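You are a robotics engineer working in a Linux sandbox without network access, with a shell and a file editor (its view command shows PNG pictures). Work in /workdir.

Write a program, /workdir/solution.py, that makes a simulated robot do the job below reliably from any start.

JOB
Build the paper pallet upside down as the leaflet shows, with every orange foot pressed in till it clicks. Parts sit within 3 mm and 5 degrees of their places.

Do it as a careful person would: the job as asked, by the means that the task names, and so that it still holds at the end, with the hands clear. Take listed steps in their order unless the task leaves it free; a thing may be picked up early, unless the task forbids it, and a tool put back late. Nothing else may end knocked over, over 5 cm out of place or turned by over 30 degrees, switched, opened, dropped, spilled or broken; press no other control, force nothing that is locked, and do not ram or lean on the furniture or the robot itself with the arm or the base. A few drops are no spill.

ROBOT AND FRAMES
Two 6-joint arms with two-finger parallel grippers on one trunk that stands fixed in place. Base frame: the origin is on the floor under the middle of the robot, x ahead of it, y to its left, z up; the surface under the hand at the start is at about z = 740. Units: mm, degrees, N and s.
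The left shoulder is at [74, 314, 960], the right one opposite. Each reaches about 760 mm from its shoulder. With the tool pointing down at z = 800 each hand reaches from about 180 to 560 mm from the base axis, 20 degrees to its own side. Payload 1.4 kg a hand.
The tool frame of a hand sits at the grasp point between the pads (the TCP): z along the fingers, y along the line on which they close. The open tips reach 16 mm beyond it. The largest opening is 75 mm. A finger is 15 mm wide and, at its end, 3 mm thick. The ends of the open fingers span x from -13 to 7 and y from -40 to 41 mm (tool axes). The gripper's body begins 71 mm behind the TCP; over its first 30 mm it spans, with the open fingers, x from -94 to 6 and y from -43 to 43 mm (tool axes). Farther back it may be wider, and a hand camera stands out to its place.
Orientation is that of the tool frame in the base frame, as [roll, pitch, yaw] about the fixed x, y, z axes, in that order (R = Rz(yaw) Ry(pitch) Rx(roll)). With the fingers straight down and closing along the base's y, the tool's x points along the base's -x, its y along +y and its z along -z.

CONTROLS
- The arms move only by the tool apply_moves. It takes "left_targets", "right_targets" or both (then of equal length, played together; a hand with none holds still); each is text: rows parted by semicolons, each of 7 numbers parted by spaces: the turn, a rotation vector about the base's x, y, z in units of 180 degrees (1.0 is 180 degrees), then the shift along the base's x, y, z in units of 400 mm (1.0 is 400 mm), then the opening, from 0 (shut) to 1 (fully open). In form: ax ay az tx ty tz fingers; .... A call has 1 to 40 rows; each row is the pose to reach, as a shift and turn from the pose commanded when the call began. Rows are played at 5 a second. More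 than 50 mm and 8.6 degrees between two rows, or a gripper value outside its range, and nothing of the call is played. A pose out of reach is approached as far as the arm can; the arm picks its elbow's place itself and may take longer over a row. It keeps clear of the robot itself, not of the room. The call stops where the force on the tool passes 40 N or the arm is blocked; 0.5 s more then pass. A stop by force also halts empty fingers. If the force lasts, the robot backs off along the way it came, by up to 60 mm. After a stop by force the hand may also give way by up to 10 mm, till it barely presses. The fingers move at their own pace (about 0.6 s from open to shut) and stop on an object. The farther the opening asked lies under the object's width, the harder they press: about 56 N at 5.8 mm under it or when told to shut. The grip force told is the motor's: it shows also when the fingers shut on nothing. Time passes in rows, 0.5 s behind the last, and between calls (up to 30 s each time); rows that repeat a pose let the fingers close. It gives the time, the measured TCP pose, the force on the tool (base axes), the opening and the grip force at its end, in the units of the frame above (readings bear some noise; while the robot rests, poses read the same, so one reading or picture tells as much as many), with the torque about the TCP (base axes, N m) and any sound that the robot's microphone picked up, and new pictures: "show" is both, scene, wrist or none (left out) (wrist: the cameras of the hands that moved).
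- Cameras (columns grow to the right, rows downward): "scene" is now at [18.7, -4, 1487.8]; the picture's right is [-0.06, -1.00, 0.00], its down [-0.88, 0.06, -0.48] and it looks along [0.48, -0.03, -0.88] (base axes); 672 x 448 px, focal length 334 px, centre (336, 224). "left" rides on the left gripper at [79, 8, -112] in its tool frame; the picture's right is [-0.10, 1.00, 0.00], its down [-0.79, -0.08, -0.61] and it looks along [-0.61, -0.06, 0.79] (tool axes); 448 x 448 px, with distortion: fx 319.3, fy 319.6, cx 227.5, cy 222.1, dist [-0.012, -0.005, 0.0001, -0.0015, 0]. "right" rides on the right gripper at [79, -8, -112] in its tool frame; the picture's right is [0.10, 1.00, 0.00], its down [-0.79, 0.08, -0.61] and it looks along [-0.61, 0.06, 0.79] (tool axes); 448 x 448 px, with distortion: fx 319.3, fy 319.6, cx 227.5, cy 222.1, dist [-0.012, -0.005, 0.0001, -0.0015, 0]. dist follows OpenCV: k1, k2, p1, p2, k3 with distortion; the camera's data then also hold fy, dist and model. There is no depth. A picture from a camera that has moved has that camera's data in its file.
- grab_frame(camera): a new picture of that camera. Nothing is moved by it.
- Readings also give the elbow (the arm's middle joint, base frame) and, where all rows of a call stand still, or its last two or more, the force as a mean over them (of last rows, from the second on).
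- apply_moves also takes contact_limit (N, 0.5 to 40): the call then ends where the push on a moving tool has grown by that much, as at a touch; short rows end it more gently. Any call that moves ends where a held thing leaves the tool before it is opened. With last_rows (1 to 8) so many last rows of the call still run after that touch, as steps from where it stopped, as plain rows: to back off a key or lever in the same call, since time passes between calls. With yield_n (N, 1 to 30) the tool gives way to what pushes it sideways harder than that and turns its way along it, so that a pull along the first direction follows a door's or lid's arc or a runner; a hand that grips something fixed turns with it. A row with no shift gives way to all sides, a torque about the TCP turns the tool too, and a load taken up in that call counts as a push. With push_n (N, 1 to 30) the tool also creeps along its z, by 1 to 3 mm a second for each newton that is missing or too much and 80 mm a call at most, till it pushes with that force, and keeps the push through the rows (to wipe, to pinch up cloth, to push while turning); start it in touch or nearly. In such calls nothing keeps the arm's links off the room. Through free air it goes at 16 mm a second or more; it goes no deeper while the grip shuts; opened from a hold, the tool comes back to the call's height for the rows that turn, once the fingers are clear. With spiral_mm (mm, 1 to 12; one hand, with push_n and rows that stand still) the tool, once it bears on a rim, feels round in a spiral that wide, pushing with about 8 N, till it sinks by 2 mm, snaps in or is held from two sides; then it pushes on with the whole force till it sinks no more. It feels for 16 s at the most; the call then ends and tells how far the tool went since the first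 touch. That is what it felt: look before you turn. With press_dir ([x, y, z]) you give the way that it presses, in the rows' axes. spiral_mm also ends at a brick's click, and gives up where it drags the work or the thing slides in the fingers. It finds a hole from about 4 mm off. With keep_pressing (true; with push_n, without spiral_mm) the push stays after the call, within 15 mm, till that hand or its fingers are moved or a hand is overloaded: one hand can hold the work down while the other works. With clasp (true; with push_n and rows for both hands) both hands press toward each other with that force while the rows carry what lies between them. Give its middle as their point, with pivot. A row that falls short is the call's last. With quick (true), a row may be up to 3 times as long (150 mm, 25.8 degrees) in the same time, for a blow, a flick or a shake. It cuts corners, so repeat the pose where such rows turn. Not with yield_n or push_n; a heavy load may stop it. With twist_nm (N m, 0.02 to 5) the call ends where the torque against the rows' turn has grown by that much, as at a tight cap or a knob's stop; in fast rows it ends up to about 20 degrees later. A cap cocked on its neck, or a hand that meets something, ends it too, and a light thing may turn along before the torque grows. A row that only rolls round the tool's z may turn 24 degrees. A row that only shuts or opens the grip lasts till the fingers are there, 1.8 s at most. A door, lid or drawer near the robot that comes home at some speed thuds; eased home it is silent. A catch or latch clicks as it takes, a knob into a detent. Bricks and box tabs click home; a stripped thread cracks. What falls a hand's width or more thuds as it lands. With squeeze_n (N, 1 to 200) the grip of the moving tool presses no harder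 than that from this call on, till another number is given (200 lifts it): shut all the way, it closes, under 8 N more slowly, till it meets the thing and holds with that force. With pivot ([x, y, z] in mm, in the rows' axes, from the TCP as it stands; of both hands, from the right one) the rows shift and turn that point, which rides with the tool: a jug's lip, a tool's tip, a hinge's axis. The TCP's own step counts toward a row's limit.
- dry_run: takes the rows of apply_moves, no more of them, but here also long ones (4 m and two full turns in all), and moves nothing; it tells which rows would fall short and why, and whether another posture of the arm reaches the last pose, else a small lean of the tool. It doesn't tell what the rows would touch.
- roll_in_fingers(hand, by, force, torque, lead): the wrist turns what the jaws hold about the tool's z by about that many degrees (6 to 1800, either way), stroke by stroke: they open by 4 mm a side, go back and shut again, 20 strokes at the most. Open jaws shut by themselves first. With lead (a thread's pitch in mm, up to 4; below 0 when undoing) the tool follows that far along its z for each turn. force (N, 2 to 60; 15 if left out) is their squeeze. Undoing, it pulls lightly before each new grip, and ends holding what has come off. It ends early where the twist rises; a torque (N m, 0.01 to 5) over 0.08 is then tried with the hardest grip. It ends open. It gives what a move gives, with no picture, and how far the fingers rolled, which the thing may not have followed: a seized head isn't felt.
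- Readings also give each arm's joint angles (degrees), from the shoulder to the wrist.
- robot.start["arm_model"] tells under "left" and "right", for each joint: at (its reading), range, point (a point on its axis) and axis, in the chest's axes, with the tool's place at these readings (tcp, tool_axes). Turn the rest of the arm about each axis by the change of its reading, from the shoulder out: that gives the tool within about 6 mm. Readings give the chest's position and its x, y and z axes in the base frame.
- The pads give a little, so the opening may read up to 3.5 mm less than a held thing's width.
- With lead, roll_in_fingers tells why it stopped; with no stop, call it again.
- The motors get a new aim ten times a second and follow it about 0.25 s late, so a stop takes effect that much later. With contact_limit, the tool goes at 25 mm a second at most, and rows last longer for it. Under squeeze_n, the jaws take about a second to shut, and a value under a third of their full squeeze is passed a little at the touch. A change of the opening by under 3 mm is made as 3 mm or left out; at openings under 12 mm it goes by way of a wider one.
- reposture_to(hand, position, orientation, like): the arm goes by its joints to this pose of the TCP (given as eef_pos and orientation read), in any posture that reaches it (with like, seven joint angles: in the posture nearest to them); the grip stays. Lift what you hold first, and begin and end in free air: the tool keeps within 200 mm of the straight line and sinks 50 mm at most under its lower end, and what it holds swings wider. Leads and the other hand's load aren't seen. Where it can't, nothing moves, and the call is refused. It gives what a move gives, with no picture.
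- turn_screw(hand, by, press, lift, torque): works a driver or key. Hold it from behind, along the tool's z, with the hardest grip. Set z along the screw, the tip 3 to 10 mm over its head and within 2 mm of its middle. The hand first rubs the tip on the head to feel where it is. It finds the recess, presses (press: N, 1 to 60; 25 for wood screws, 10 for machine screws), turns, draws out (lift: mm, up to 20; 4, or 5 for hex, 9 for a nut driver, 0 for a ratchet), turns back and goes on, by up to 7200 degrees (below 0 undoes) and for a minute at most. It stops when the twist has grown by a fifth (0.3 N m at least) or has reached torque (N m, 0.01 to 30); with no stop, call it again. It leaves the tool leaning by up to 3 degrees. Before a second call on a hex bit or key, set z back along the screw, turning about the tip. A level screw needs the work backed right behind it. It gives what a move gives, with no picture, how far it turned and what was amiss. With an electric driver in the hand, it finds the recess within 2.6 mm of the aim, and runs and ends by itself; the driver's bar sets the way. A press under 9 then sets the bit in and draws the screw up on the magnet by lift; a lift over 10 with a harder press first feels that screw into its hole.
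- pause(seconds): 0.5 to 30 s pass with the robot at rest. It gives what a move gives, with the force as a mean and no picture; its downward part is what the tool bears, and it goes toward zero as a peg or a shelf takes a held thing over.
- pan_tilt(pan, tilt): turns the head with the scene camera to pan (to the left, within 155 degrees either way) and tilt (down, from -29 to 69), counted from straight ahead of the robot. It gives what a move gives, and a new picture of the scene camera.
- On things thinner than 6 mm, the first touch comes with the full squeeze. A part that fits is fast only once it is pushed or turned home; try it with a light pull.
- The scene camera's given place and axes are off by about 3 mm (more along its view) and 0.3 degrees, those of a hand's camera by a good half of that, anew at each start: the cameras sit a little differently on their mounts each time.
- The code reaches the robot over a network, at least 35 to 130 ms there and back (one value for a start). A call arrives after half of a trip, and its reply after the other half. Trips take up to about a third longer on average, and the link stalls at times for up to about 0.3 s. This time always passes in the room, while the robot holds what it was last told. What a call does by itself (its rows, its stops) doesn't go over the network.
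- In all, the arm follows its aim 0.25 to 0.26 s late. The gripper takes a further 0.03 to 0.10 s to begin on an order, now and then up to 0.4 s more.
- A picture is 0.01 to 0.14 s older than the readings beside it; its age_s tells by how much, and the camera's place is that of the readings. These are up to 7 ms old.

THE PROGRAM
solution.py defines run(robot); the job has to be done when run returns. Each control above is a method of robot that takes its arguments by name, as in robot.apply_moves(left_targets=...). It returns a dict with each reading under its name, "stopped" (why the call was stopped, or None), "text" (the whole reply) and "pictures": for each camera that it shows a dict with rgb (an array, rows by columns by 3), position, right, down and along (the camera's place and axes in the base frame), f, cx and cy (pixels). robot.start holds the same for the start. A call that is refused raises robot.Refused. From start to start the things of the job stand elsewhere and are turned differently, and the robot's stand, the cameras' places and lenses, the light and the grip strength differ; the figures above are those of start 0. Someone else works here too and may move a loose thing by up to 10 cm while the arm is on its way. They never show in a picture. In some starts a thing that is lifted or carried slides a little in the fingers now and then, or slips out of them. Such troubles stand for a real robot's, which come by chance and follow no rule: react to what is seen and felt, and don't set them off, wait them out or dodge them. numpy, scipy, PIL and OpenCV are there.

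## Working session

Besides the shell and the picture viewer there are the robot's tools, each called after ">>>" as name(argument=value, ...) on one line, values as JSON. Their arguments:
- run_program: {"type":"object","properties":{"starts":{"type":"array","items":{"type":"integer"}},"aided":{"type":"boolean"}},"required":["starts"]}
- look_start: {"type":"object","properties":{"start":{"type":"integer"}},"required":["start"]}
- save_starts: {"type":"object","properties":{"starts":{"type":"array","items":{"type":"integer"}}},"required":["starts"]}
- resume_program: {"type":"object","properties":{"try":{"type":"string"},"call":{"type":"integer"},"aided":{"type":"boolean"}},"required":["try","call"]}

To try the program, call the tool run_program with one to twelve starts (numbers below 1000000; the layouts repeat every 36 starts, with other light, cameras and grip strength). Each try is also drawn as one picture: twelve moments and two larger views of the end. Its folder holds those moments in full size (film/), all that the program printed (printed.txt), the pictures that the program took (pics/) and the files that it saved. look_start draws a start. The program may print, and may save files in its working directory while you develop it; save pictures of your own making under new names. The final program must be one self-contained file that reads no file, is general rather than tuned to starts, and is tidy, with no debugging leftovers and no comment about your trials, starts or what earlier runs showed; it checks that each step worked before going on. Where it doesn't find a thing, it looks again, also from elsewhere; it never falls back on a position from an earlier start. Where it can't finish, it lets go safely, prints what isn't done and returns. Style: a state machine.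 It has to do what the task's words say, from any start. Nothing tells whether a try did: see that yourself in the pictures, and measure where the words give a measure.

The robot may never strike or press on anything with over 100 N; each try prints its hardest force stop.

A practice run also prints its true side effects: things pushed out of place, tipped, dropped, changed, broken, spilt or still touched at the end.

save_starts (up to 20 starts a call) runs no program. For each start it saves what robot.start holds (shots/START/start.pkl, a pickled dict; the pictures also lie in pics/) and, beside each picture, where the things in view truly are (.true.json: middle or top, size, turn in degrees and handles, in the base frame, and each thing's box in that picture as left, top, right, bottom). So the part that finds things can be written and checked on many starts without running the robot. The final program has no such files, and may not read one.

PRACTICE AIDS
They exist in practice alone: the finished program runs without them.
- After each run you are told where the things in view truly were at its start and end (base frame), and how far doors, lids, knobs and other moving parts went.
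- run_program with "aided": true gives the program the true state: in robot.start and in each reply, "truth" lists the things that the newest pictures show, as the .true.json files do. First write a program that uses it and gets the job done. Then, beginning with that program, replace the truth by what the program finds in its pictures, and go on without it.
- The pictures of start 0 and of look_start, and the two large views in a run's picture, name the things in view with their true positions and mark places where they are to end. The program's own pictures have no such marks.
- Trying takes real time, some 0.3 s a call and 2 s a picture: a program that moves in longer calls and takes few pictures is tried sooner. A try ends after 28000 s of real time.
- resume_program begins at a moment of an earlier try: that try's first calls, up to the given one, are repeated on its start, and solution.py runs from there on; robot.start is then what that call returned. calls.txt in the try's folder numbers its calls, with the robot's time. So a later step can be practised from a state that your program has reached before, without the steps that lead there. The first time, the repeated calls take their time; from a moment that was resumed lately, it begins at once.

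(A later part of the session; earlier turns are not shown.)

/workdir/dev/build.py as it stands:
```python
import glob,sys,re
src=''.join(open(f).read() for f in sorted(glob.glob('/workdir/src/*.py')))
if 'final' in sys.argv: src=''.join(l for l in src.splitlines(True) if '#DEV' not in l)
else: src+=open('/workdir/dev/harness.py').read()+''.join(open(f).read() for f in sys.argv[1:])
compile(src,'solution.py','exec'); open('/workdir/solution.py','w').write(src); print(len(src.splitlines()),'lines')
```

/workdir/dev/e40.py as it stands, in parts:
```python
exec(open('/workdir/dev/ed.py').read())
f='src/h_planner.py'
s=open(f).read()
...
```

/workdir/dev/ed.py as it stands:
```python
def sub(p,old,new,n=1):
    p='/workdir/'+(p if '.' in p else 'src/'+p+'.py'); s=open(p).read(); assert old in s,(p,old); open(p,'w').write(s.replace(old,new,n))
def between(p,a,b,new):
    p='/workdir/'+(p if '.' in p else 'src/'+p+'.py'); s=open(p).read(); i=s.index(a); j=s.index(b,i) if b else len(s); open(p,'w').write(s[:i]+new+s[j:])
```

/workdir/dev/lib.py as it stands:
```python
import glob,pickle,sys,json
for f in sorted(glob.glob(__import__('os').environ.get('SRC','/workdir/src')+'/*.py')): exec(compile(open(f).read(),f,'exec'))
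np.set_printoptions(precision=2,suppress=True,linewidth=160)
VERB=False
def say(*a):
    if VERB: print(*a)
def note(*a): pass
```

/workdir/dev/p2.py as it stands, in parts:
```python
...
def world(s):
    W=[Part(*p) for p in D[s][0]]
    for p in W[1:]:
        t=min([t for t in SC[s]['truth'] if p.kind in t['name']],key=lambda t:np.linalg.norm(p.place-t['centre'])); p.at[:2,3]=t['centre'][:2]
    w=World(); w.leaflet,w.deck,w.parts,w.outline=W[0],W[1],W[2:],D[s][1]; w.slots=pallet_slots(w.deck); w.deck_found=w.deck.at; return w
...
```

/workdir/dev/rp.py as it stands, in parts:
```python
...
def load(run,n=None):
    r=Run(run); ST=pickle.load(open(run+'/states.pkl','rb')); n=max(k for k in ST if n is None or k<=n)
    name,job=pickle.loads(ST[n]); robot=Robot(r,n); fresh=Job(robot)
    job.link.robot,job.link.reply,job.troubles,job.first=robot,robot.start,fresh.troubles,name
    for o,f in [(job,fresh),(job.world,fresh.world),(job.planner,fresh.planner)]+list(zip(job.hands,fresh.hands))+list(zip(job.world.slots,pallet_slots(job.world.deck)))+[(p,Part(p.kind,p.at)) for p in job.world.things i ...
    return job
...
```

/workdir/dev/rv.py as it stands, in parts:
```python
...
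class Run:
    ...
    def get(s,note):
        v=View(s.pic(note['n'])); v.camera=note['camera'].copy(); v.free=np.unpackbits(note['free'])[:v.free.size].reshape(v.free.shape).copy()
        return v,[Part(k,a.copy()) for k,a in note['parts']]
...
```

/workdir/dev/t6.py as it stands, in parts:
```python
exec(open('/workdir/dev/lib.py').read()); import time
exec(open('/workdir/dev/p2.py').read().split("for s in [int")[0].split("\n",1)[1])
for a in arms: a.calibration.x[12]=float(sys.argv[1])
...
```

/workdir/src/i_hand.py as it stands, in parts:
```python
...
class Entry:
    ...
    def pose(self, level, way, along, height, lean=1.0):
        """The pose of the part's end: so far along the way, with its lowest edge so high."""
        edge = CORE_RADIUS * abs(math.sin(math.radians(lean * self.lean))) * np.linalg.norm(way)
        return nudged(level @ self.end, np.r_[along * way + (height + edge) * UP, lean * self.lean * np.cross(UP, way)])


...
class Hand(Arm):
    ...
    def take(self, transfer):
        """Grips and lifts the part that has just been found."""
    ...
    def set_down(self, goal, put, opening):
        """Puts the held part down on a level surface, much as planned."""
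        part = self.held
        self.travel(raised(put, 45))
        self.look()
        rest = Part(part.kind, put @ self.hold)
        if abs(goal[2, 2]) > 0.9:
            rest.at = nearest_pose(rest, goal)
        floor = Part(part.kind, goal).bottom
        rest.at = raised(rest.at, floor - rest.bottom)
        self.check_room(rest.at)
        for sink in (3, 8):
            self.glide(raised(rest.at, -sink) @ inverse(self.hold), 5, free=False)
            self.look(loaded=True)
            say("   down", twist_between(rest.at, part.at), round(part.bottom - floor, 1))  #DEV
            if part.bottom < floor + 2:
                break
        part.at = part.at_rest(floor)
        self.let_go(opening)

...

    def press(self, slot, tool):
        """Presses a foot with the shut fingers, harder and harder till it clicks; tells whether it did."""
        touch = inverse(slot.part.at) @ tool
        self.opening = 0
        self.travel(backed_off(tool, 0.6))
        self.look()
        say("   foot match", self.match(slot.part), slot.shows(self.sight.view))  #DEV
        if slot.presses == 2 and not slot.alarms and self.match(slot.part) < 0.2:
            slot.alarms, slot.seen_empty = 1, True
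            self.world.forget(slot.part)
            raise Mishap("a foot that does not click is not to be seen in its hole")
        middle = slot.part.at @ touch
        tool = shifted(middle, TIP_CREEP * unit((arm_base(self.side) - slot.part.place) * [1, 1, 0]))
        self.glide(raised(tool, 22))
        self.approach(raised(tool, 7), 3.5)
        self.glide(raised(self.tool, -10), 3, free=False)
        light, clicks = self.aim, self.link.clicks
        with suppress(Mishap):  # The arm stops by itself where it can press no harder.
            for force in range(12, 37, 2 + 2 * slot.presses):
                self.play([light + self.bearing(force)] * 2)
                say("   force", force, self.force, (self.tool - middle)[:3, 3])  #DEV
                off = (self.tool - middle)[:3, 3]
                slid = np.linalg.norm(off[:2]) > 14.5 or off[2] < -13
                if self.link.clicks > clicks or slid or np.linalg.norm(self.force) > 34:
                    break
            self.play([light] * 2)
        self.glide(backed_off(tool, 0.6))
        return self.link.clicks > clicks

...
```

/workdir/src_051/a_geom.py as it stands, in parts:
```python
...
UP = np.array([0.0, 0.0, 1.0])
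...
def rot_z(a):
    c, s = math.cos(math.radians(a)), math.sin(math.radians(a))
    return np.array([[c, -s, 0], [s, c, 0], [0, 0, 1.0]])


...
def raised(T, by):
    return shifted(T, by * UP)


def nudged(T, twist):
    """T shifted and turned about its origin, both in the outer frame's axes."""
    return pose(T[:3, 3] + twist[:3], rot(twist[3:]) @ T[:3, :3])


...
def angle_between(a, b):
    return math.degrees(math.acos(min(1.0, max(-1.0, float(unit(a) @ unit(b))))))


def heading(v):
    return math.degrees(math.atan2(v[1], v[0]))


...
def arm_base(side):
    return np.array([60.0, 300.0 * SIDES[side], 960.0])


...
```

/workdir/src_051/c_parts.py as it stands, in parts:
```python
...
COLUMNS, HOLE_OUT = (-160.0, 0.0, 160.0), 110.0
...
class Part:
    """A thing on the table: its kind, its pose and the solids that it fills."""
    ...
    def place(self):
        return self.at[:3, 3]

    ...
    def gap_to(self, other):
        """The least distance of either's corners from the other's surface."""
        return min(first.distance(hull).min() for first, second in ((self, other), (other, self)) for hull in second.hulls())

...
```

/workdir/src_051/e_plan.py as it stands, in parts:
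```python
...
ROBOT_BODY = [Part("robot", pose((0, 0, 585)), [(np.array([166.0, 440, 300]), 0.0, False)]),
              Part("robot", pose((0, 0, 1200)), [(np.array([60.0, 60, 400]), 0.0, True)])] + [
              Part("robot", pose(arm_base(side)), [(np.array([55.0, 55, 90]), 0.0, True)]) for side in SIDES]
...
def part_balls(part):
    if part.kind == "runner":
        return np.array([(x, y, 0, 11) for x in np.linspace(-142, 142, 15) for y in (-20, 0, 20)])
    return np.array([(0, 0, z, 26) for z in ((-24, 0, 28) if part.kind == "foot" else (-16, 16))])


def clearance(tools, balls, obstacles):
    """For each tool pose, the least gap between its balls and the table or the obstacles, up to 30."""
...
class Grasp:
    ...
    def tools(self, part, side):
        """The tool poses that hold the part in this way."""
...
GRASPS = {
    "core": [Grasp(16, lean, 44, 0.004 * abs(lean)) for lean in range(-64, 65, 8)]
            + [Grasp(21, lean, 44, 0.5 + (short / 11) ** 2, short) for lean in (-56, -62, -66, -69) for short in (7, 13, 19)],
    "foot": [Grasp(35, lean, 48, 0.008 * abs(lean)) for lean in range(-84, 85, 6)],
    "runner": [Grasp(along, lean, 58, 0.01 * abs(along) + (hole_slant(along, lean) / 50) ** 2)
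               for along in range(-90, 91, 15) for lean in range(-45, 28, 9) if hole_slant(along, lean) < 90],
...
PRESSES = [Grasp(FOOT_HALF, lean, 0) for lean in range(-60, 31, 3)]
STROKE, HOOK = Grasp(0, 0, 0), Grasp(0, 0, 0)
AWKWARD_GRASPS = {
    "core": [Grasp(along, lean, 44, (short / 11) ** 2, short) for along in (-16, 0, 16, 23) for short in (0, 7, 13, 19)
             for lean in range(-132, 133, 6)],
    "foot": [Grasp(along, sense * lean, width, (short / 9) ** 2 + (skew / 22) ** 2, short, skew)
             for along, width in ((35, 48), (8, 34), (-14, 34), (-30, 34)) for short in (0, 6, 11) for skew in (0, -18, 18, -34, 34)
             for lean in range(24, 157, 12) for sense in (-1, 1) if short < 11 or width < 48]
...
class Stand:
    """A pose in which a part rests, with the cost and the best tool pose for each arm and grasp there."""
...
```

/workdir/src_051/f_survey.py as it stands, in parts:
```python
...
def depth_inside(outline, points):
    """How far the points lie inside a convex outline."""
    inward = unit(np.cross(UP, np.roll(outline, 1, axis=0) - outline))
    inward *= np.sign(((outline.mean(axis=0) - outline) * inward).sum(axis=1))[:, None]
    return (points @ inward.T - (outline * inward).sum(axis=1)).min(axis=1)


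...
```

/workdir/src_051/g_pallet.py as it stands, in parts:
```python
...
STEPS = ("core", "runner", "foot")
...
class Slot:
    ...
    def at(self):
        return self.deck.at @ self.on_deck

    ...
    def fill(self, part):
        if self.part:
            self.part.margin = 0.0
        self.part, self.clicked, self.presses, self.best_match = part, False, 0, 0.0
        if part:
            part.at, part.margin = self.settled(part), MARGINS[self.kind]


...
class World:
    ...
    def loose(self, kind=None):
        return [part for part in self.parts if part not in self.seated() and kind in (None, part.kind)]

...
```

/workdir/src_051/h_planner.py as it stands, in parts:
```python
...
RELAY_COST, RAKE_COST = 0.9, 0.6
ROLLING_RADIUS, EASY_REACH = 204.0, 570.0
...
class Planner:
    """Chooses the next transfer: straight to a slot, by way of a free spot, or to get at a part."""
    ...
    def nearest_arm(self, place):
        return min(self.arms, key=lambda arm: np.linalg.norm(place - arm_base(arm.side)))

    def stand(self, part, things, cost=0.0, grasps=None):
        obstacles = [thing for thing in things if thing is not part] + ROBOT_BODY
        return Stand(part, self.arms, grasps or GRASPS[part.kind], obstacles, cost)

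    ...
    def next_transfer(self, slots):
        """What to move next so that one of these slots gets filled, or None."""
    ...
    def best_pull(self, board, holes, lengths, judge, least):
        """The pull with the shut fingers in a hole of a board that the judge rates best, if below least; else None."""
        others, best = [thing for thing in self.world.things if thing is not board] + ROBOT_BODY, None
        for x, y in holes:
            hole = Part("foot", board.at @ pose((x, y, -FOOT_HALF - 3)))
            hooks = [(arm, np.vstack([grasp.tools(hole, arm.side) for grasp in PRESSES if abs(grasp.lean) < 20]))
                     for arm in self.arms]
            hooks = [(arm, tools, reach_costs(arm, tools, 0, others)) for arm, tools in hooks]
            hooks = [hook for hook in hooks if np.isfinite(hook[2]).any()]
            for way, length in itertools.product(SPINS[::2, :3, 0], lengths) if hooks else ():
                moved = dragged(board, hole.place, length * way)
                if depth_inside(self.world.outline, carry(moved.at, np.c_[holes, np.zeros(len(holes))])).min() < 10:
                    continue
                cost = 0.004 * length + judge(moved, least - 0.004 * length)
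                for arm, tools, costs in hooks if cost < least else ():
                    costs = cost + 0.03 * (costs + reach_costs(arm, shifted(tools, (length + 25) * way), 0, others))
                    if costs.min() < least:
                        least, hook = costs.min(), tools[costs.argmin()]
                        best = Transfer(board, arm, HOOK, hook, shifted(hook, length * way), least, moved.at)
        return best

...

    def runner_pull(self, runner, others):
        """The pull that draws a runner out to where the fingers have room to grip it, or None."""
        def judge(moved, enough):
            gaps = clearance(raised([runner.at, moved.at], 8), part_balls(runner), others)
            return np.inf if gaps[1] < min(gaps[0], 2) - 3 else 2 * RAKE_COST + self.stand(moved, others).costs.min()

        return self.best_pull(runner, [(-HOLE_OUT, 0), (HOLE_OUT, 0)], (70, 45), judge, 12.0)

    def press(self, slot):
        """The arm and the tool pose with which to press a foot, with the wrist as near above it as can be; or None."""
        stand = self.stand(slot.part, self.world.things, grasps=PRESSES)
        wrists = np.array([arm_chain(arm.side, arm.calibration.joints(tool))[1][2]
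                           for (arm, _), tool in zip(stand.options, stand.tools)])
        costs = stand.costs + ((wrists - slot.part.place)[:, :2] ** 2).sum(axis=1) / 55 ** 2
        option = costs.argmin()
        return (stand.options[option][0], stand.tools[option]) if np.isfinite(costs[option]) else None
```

```bash
cd /workdir; cat > dev/t1.py <<'EOF'
exec(open('/workdir/dev/rp.py').read())
r=Run('runs/051_start188')
for n in range(464,473):
    c=r.C[n]; x=c[2]
    print(n+1,c[0],{k:(v[-70:] if isinstance(v,str) else v) for k,v in c[1].items()},x.get('right_eef_pos'),x.get('right_force'),x.get('right_width'),x.get('right_joint angles'))
job=load('runs/051_start122',443); w=job.world; P=job.planner
print(job.first,[(p.kind,p.place.round(),round(heading(p.at[:,0]))) for p in w.loose('runner')], w.outline)
run=w.loose('runner')[0]
others=[t for t in w.things if t is not run]
for g in (GRASPS,AWKWARD_GRASPS):
    s=Stand(run,job.hands,g['runner'],w.things+ROBOT_BODY); print(np.sort(s.costs)[:4])
    s=Stand(run,job.hands,g['runner'],ROBOT_BODY); print(np.sort(s.costs)[:4])
print([(t.kind,round(run.gap_to(t))) for t in others])
print(P.runner_pull(run,others))
EOF
python dev/t1.py; python dev/ov.py runs/051_start122 443 1.5
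```

```text
465 apply_moves {'right_targets': ' 0.00000; -0.04728 -0.00133 0.02429 -0.06714 -0.89144 -0.21843 0.00000'} [424.6, -393.1, 802.9] [1.0, 0.6, 2.0] 56.6 [-15.4, 27.6, 0.0, 112.2, 23.3, 82.8, -18.6]
466 grab_frame {'camera': 'right'} None None None None
467 apply_moves {'right_targets': '48 0.00000; 0.03457 -0.00818 0.00144 0.03115 -0.00909 -0.10148 0.00000'} [428.0, -392.4, 762.8] [-4.3, 2.4, 4.0] 56.6 [-17.8, 35.0, 0.0, 111.7, 18.2, 76.5, -20.0]
468 grab_frame {'camera': 'right'} None None None None
469 apply_moves {'right_targets': '26 0.00000; 0.00276 0.00759 -0.00105 -0.03132 0.01039 -0.02726 0.00000'} [428.1, -392.5, 762.0] [0.2, 1.2, 10.8] 56.6 [-17.8, 35.1, 0.0, 111.8, 17.9, 76.5, -20.0]
470 grab_frame {'camera': 'right'} None None None None
471 apply_moves {'right_targets': '00000 0.96000; 0.00000 0.00000 0.00000 0.00000 0.00000 0.00000 0.96000'} [429.4, -390.7, 761.9] [0.6, -0.1, -1.2] 68.3 [-17.7, 35.0, 0.0, 112.1, 17.3, 76.0, -19.8]
472 apply_moves {'right_targets': '0 0.96000; -0.00010 -0.00623 -0.00003 0.01110 -0.00173 0.12750 0.96000'} [427.1, -388.7, 799.0] [-0.4, 0.4, -3.0] 72.4 [-17.6, 29.7, 0.0, 110.3, 24.9, 75.8, -19.7]
473 apply_moves {'right_targets': '4 0.96000; -0.00796 0.12453 -0.27010 -0.85069 -0.34619 0.54794 0.96000'} [96.8, -530.5, 1022.4] [-0.7, 0.4, -2.6] 72.4 [-75.1, 0.2, 0.0, 94.8, 85.0, 90.6, -29.9]
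plan [('runner', array([ 626., -618.,  748.]), 28)] [[ 980.  570.  740.]
 [ 980. -730.  740.]
 [ 260. -730.  740.]
 [ 260.  570.  740.]]
[inf inf inf inf]
[inf inf inf inf]
[inf inf inf inf]
[inf inf inf inf]
[('deck', 272), ('leaflet', 322), ('runner', 436), ('runner', 590), ('core', 691), ('core', 605), ('core', 550), ('core', 411), ('core', 451), ('foot', 779), ('foot', 690), ('foot', 849), ('foot', 994), ('foot', 781), ('foot', 856), ('core', 303)]
None
```

View /workdir/dev/a.png

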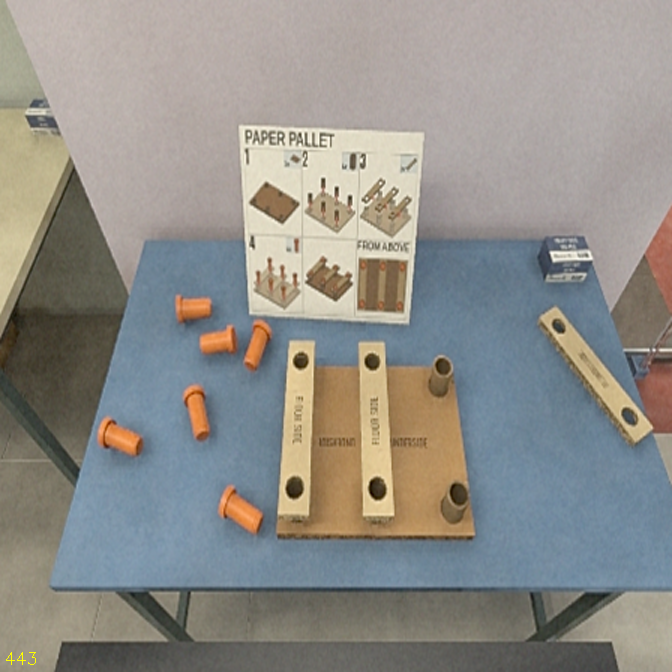

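```bash
cd /workdir; cat > dev/e1.py <<'EOF'
exec(open('/workdir/dev/ed.py').read())
sub('i_hand','if part.bottom < floor + 2:','if part.bottom < floor + 3:')
sub('h_planner','''            hooks = [(arm, np.vstack([grasp.tools(hole, arm.side) for grasp in PRESSES if abs(grasp.lean) < 20]))
                     for arm in self.arms]
''','''            hooks = [(arm, np.vstack([grasp.tools(hole, arm.side) for grasp in HOOKS[board.kind]])) for arm in self.arms]
''')
sub('e_plan','''STROKE, HOOK =''','''HOOKS = {"deck": [grasp for grasp in PRESSES if abs(grasp.lean) < 20], "runner": [grasp for grasp in PRESSES[2::2] if grasp.lean < 20]}
STROKE, HOOK =''')
between('h_planner','    def runner_pull','    def press(self','''    def runner_pull(self, runner, others):
        """The pull that draws a runner to where the fingers can grip it, or else at least nearer; or None."""
        base = arm_base(self.nearest_arm(runner.place).side)

        def judge(moved, enough):
            gaps = clearance(raised([runner.at, moved.at], 8), part_balls(runner), others)
            if gaps[1] < min(gaps[0], 2) - 3:
                return np.inf
            before, after = (np.linalg.norm((at[:3, 3] - base)[:2]) for at in (runner.at, moved.at))
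            nearer = 11 - (before - after) / 25 if before > max(after + 15, EASY_REACH) else np.inf
            return min(2 * RAKE_COST + self.stand(moved, others).costs.min(), nearer)

        return self.best_pull(runner, [(-HOLE_OUT, 0), (HOLE_OUT, 0)], (100, 70, 45), judge, 12.0)

''')
EOF
python dev/e1.py; python dev/build.py; cat > dev/t1.py <<'EOF'
exec(open('/workdir/dev/rp.py').read())
import time
job=load('runs/051_start122',443); w=job.world; P=job.planner
run=w.loose('runner')[0]
others=[t for t in w.things if t is not run]
def show(t):
    if t is None: print(None); return
    print('HOOK' if t.grasp is HOOK else 'grasp',round(t.cost,1),t.take[:3,3].round(),round(angle_between(t.take[:3,2],-UP)),(t.put-t.take)[:3,3].round(),t.goal[:3,3].round(),round(heading(t.goal[:,0])))
for at in [run.at,pose((700,-560,748),rot_z(60)),pose((760,-400,748),rot_z(90)),pose((800,-300,748),rot_z(70)),pose((780,-500,748),rot_z(20)),pose((850,-350,748),rot_z(0))]:
    run.at=at; print('--',at[:3,3])
    for k in range(4):
        t0=time.time(); t=P.next_transfer([s for s in w.slots if s.kind=='runner' and not s.part]); show(t); 
        if t is None or t.grasp is not HOOK: break
        run.at=t.goal
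    print(round(time.time()-t0,1))
EOF
python dev/t1.py
```

```text
2560 lines
-- [ 625.8  -618.17  748.  ]
HOOK 3.8 [ 524. -667.  761.] 42 [-81.  59.   0.] [ 563. -592.  748.] 9
grasp 3.3 [ 548. -595.  759.] 45 [-87. 360.  64.] [ 476. -235.  812.] 180
0.0
-- [ 700. -560.  748.]
None
0.1
-- [ 760. -400.  748.]
None
0.1
-- [ 800. -300.  748.]
None
0.1
-- [ 780. -500.  748.]
None
0.1
-- [ 850. -350.  748.]
None
0.1
```

```bash
cd /workdir; cat dev/p2.py | head -50; grep -h "moved\|someone" -i runs/049_start200/*.txt | head -5; ls runs/049_start200
```

```text
exec(open('/workdir/dev/lib.py').read()); import time
D=pickle.load(open('data/worlds.pkl','rb')); SC=pickle.load(open('data/scenes.pkl','rb'))
class A:
    def __init__(s,side): s.side=side; s.calibration=Calibration(side); s.failed_poses=[]
arms=[A('left'),A('right')]
def world(s):
    W=[Part(*p) for p in D[s][0]]
    for p in W[1:]:
        t=min([t for t in SC[s]['truth'] if p.kind in t['name']],key=lambda t:np.linalg.norm(p.place-t['centre'])); p.at[:2,3]=t['centre'][:2]
    w=World(); w.leaflet,w.deck,w.parts,w.outline=W[0],W[1],W[2:],D[s][1]; w.slots=pallet_slots(w.deck); w.deck_found=w.deck.at; return w
for s in [int(a) for a in sys.argv[1:] if a.isdigit()]:
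    t0=time.time(); w=world(s); P=Planner(arms,w); out=['h%.1f'%P.hardest_slot(w.deck)]
    for k in range(4):
        t=P.deck_pull()
        if not t: break
        if t.part is not w.deck: out.append('CLEAR %s %s->%s %s %.1f'%(t.part.kind,t.part.place,t.goal[:3,3],t.arm.side,t.cost)); t.part.at=t.goal; continue
        d=t.goal[:3,3]-w.deck.place; w.deck.at=t.goal; out.append('SHIFT%s %.1f'%(twist_between(t.origin,t.goal)[[0,1,5]].round(),t.cost))
    for n in range(32):
        free=[x for x in w.slots if x.part is None]
        if not free: break
        free=[x for x in free if x.kind==free[0].kind]
        t=P.next_transfer(free)
        if not t: out.append('STUCK %s %s'%(free[0].kind,[(*p.place[:2].round().tolist(),round(heading(p.axis))) for p in w.loose(free[0].kind)])); break
        g=t.grasp; fetch=g not in GRASPS[t.part.kind]
        if fetch: P.fetched+=[t.part]*bool(g.width); out.append('[%d:%s%s(%d,%d)a%dl%ds%dk%d:%.1f]'%(n,t.part.kind[0],t.arm.side[0].upper(),*t.part.place[:2],g.along,g.lean,g.short,g.skew,t.cost)+'RAKE%s'%(t.goal[:2,3]-t.part.place[:2]).round()*(not g.width) if t.cost>2.3 or n<6 or not g.width else '+')
        elif t.cost>3.9 or t.part.kind!='foot' and (t.cost>1.9 or not t.slot): out.append('%s%s%d%s:%.1f'%(t.part.kind[0],t.arm.side[0].upper(),g.lean,'' if t.slot else '^',t.cost))
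        t.part.at=t.slot.at if t.slot else t.goal
        if t.slot:
            t.slot.fill(t.part)
            if t.slot.kind=='foot' and not P.press(t.slot): out.append('NOPRESS')
    print(s,'%.0fs'%(time.time()-t0),n,' '.join(out),flush=True)
calls.txt
film
film.png
log.txt
notes.pkl
pics
printed.txt
solution.py
states.pkl
```

```bash
cd /workdir; cat > dev/p3.py <<'EOF'
src=open('/workdir/dev/p2.py').read(); exec(src[:src.index('for s in [int')])
kind=sys.argv[1]; rng=np.random.default_rng(int(sys.argv[2])); N=int(sys.argv[3]); bad=0; steps=[]
for n in range(N):
    s=int(rng.integers(36)); w=world(s); P=Planner(arms,w)
    for k in STEPS[:STEPS.index(kind)]:
        for slot,p in zip([x for x in w.slots if x.kind==k],w.loose(k)): p.at=slot.at; slot.fill(p)
    loose=w.loose(kind); part=loose[rng.integers(len(loose))]
    for _ in range(50):
        a=rng.uniform(0,360); q=Part(kind,nudged(part.at,np.r_[rot_z(a)[:,0]*rng.uniform(50,100),0,0,rng.uniform(-30,30)]))
        if all(q.gap_to(t)>5 for t in w.things if t is not part) and depth_inside(w.outline,q.place[None])[0]>40: break
    else: continue
    part.at=q.at; at=part.at
    keep=[p for p in loose if p is not part]
    slots=[x for x in w.slots if x.kind==kind]
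    for slot,p in zip(slots[1:] if n%2 else slots[:-1],keep): p.at=slot.at; slot.fill(p)
    for k in range(8):
        t=P.next_transfer([x for x in slots if not x.part])
        if not t or t.slot: break
        if t.grasp not in GRASPS[t.part.kind] and t.grasp.width: P.fetched.append(t.part)
        t.part.at=t.goal
    if not t or not t.slot:
        bad+=1; b=arm_base(P.nearest_arm(at[:3,3]).side); d=at[:3,3]-b
        print('STUCK',s,k,at[:2,3].round(),'r',round(np.linalg.norm(d[:2])),'off radial',round((heading(at[:,0] if kind=='runner' else at[:,2])-heading(d)+90)%180-90),'up',round(at[2,2],1),flush=True)
    else: steps.append(k)
print(kind,'stuck',bad,'of',N,np.bincount(steps))
EOF
(timeout 560 python dev/p3.py runner 1 150 > /tmp/r1.txt &  timeout 560 python dev/p3.py runner 2 150 > /tmp/r2.txt; wait); cat /tmp/r1.txt /tmp/r2.txt
```

```text
STUCK 12 7 [ 381. -286.] r 322 off radial 2 up 1.0
STUCK 35 7 [ 483. -305.] r 423 off radial -7 up 1.0
STUCK 27 0 [ 368. -635.] r 455 off radial 68 up 1.0
STUCK 23 0 [ 458. -284.] r 399 off radial -5 up 1.0
STUCK 12 7 [ 495. -394.] r 445 off radial 18 up 1.0
STUCK 2 7 [ 550. -196.] r 501 off radial -17 up 1.0
STUCK 17 7 [ 510. -439.] r 471 off radial 8 up 1.0
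STUCK 35 7 [ 656. -384.] r 601 off radial -12 up 1.0
STUCK 23 0 [ 448. -583.] r 480 off radial 52 up 1.0
STUCK 3 7 [ 503. -388.] r 452 off radial -3 up 1.0
STUCK 23 0 [ 490. -424.] r 448 off radial 12 up 1.0
STUCK 27 0 [ 452. -571.] r 477 off radial 37 up 1.0
STUCK 35 7 [ 565. -289.] r 505 off radial -21 up 1.0
STUCK 17 7 [ 505. -377.] r 451 off radial 12 up 1.0
STUCK 35 7 [ 639. -405.] r 588 off radial -19 up 1.0
STUCK 24 0 [ 422. -259.] r 365 off radial -1 up 1.0
STUCK 3 7 [ 436. -247.] r 380 off radial -6 up 1.0
STUCK 17 7 [ 449. -218.] r 398 off radial -7 up 1.0
runner stuck 18 of 150 [122   7   1]
STUCK 27 0 [ 378. -499.] r 375 off radial 21 up 1.0
STUCK 3 7 [ 534. -378.] r 480 off radial -9 up 1.0
STUCK 17 7 [ 521. -145.] r 486 off radial -23 up 1.0
STUCK 3 7 [ 660. -413.] r 610 off radial 23 up 1.0
STUCK 27 0 [ 385. -621.] r 456 off radial -90 up 1.0
STUCK 15 0 [ 484. -508.] r 472 off radial 16 up 1.0
STUCK 17 7 [ 520. -178.] r 476 off radial -21 up 1.0
STUCK 35 7 [ 477. -304.] r 417 off radial 9 up 1.0
STUCK 2 7 [ 485. -529.] r 483 off radial -9 up 1.0
STUCK 17 7 [ 523. -208.] r 472 off radial 11 up 1.0
STUCK 2 7 [ 397. -516.] r 400 off radial 25 up 1.0
STUCK 23 0 [ 462. -555.] r 476 off radial 25 up 1.0
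STUCK 3 7 [ 433. -267.] r 374 off radial -8 up 1.0
STUCK 35 7 [ 563. -279.] r 503 off radial -18 up 1.0
STUCK 12 7 [ 637. -385.] r 583 off radial 36 up 1.0
STUCK 2 7 [ 619. -291.] r 559 off radial 25 up 1.0
STUCK 24 0 [ 499. -579.] r 520 off radial 15 up 1.0
STUCK 2 7 [ 589. -260.] r 530 off radial -1 up 1.0
STUCK 12 7 [ 533. -173.] r 489 off radial -13 up 1.0
STUCK 27 0 [ 423. -616.] r 481 off radial 50 up 1.0
STUCK 2 7 [ 505. -332.] r 446 off radial -2 up 1.0
STUCK 24 0 [ 536. -264.] r 477 off radial -12 up 1.0
STUCK 24 0 [ 390. -262.] r 332 off radial -5 up 1.0
runner stuck 23 of 150 [117   7]
```

```bash
cd /workdir; python - <<'EOF'
s=open('dev/p3.py').read()
s=s.replace("    for k in STEPS[:STEPS","""    if s in (15,17,23,24,27,4,8,10,18): continue
    for k in STEPS[:STEPS""")
s=s.replace("    for slot,p in zip(slots[1:] if n%2 else slots[:-1],keep)","    b=arm_base(P.nearest_arm(part.place).side); slots.sort(key=lambda x:-np.linalg.norm(x.at[:3,3]-b))\n    for slot,p in zip(slots,keep)")
open('dev/p3.py','w').write(s)
EOF
(timeout 560 python dev/p3.py runner 1 400 > /tmp/r1.txt &  timeout 560 python dev/p3.py foot 2 300 > /tmp/r2.txt; wait); cat /tmp/r1.txt /tmp/r2.txt
```

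```text
runner stuck 0 of 400 [297   2]
STUCK 0 0 [847. 373.] r 790 off radial 47 up 0.1
STUCK 16 0 [815. 310.] r 755 off radial -21 up 0.1
STUCK 2 0 [669. 193.] r 618 off radial 74 up 0.1
foot stuck 3 of 300 [75 99 32 13  3]
```

```bash
cd /workdir; python dev/build.py; timeout 900 python dev/smoke.py runs/021_start9 140 2>&1 | tail -3
```

```text
2560 lines
Trouble: a core is not where it was
calls 131 robot s 274.3 real s 14 cpu 17
replayed
```

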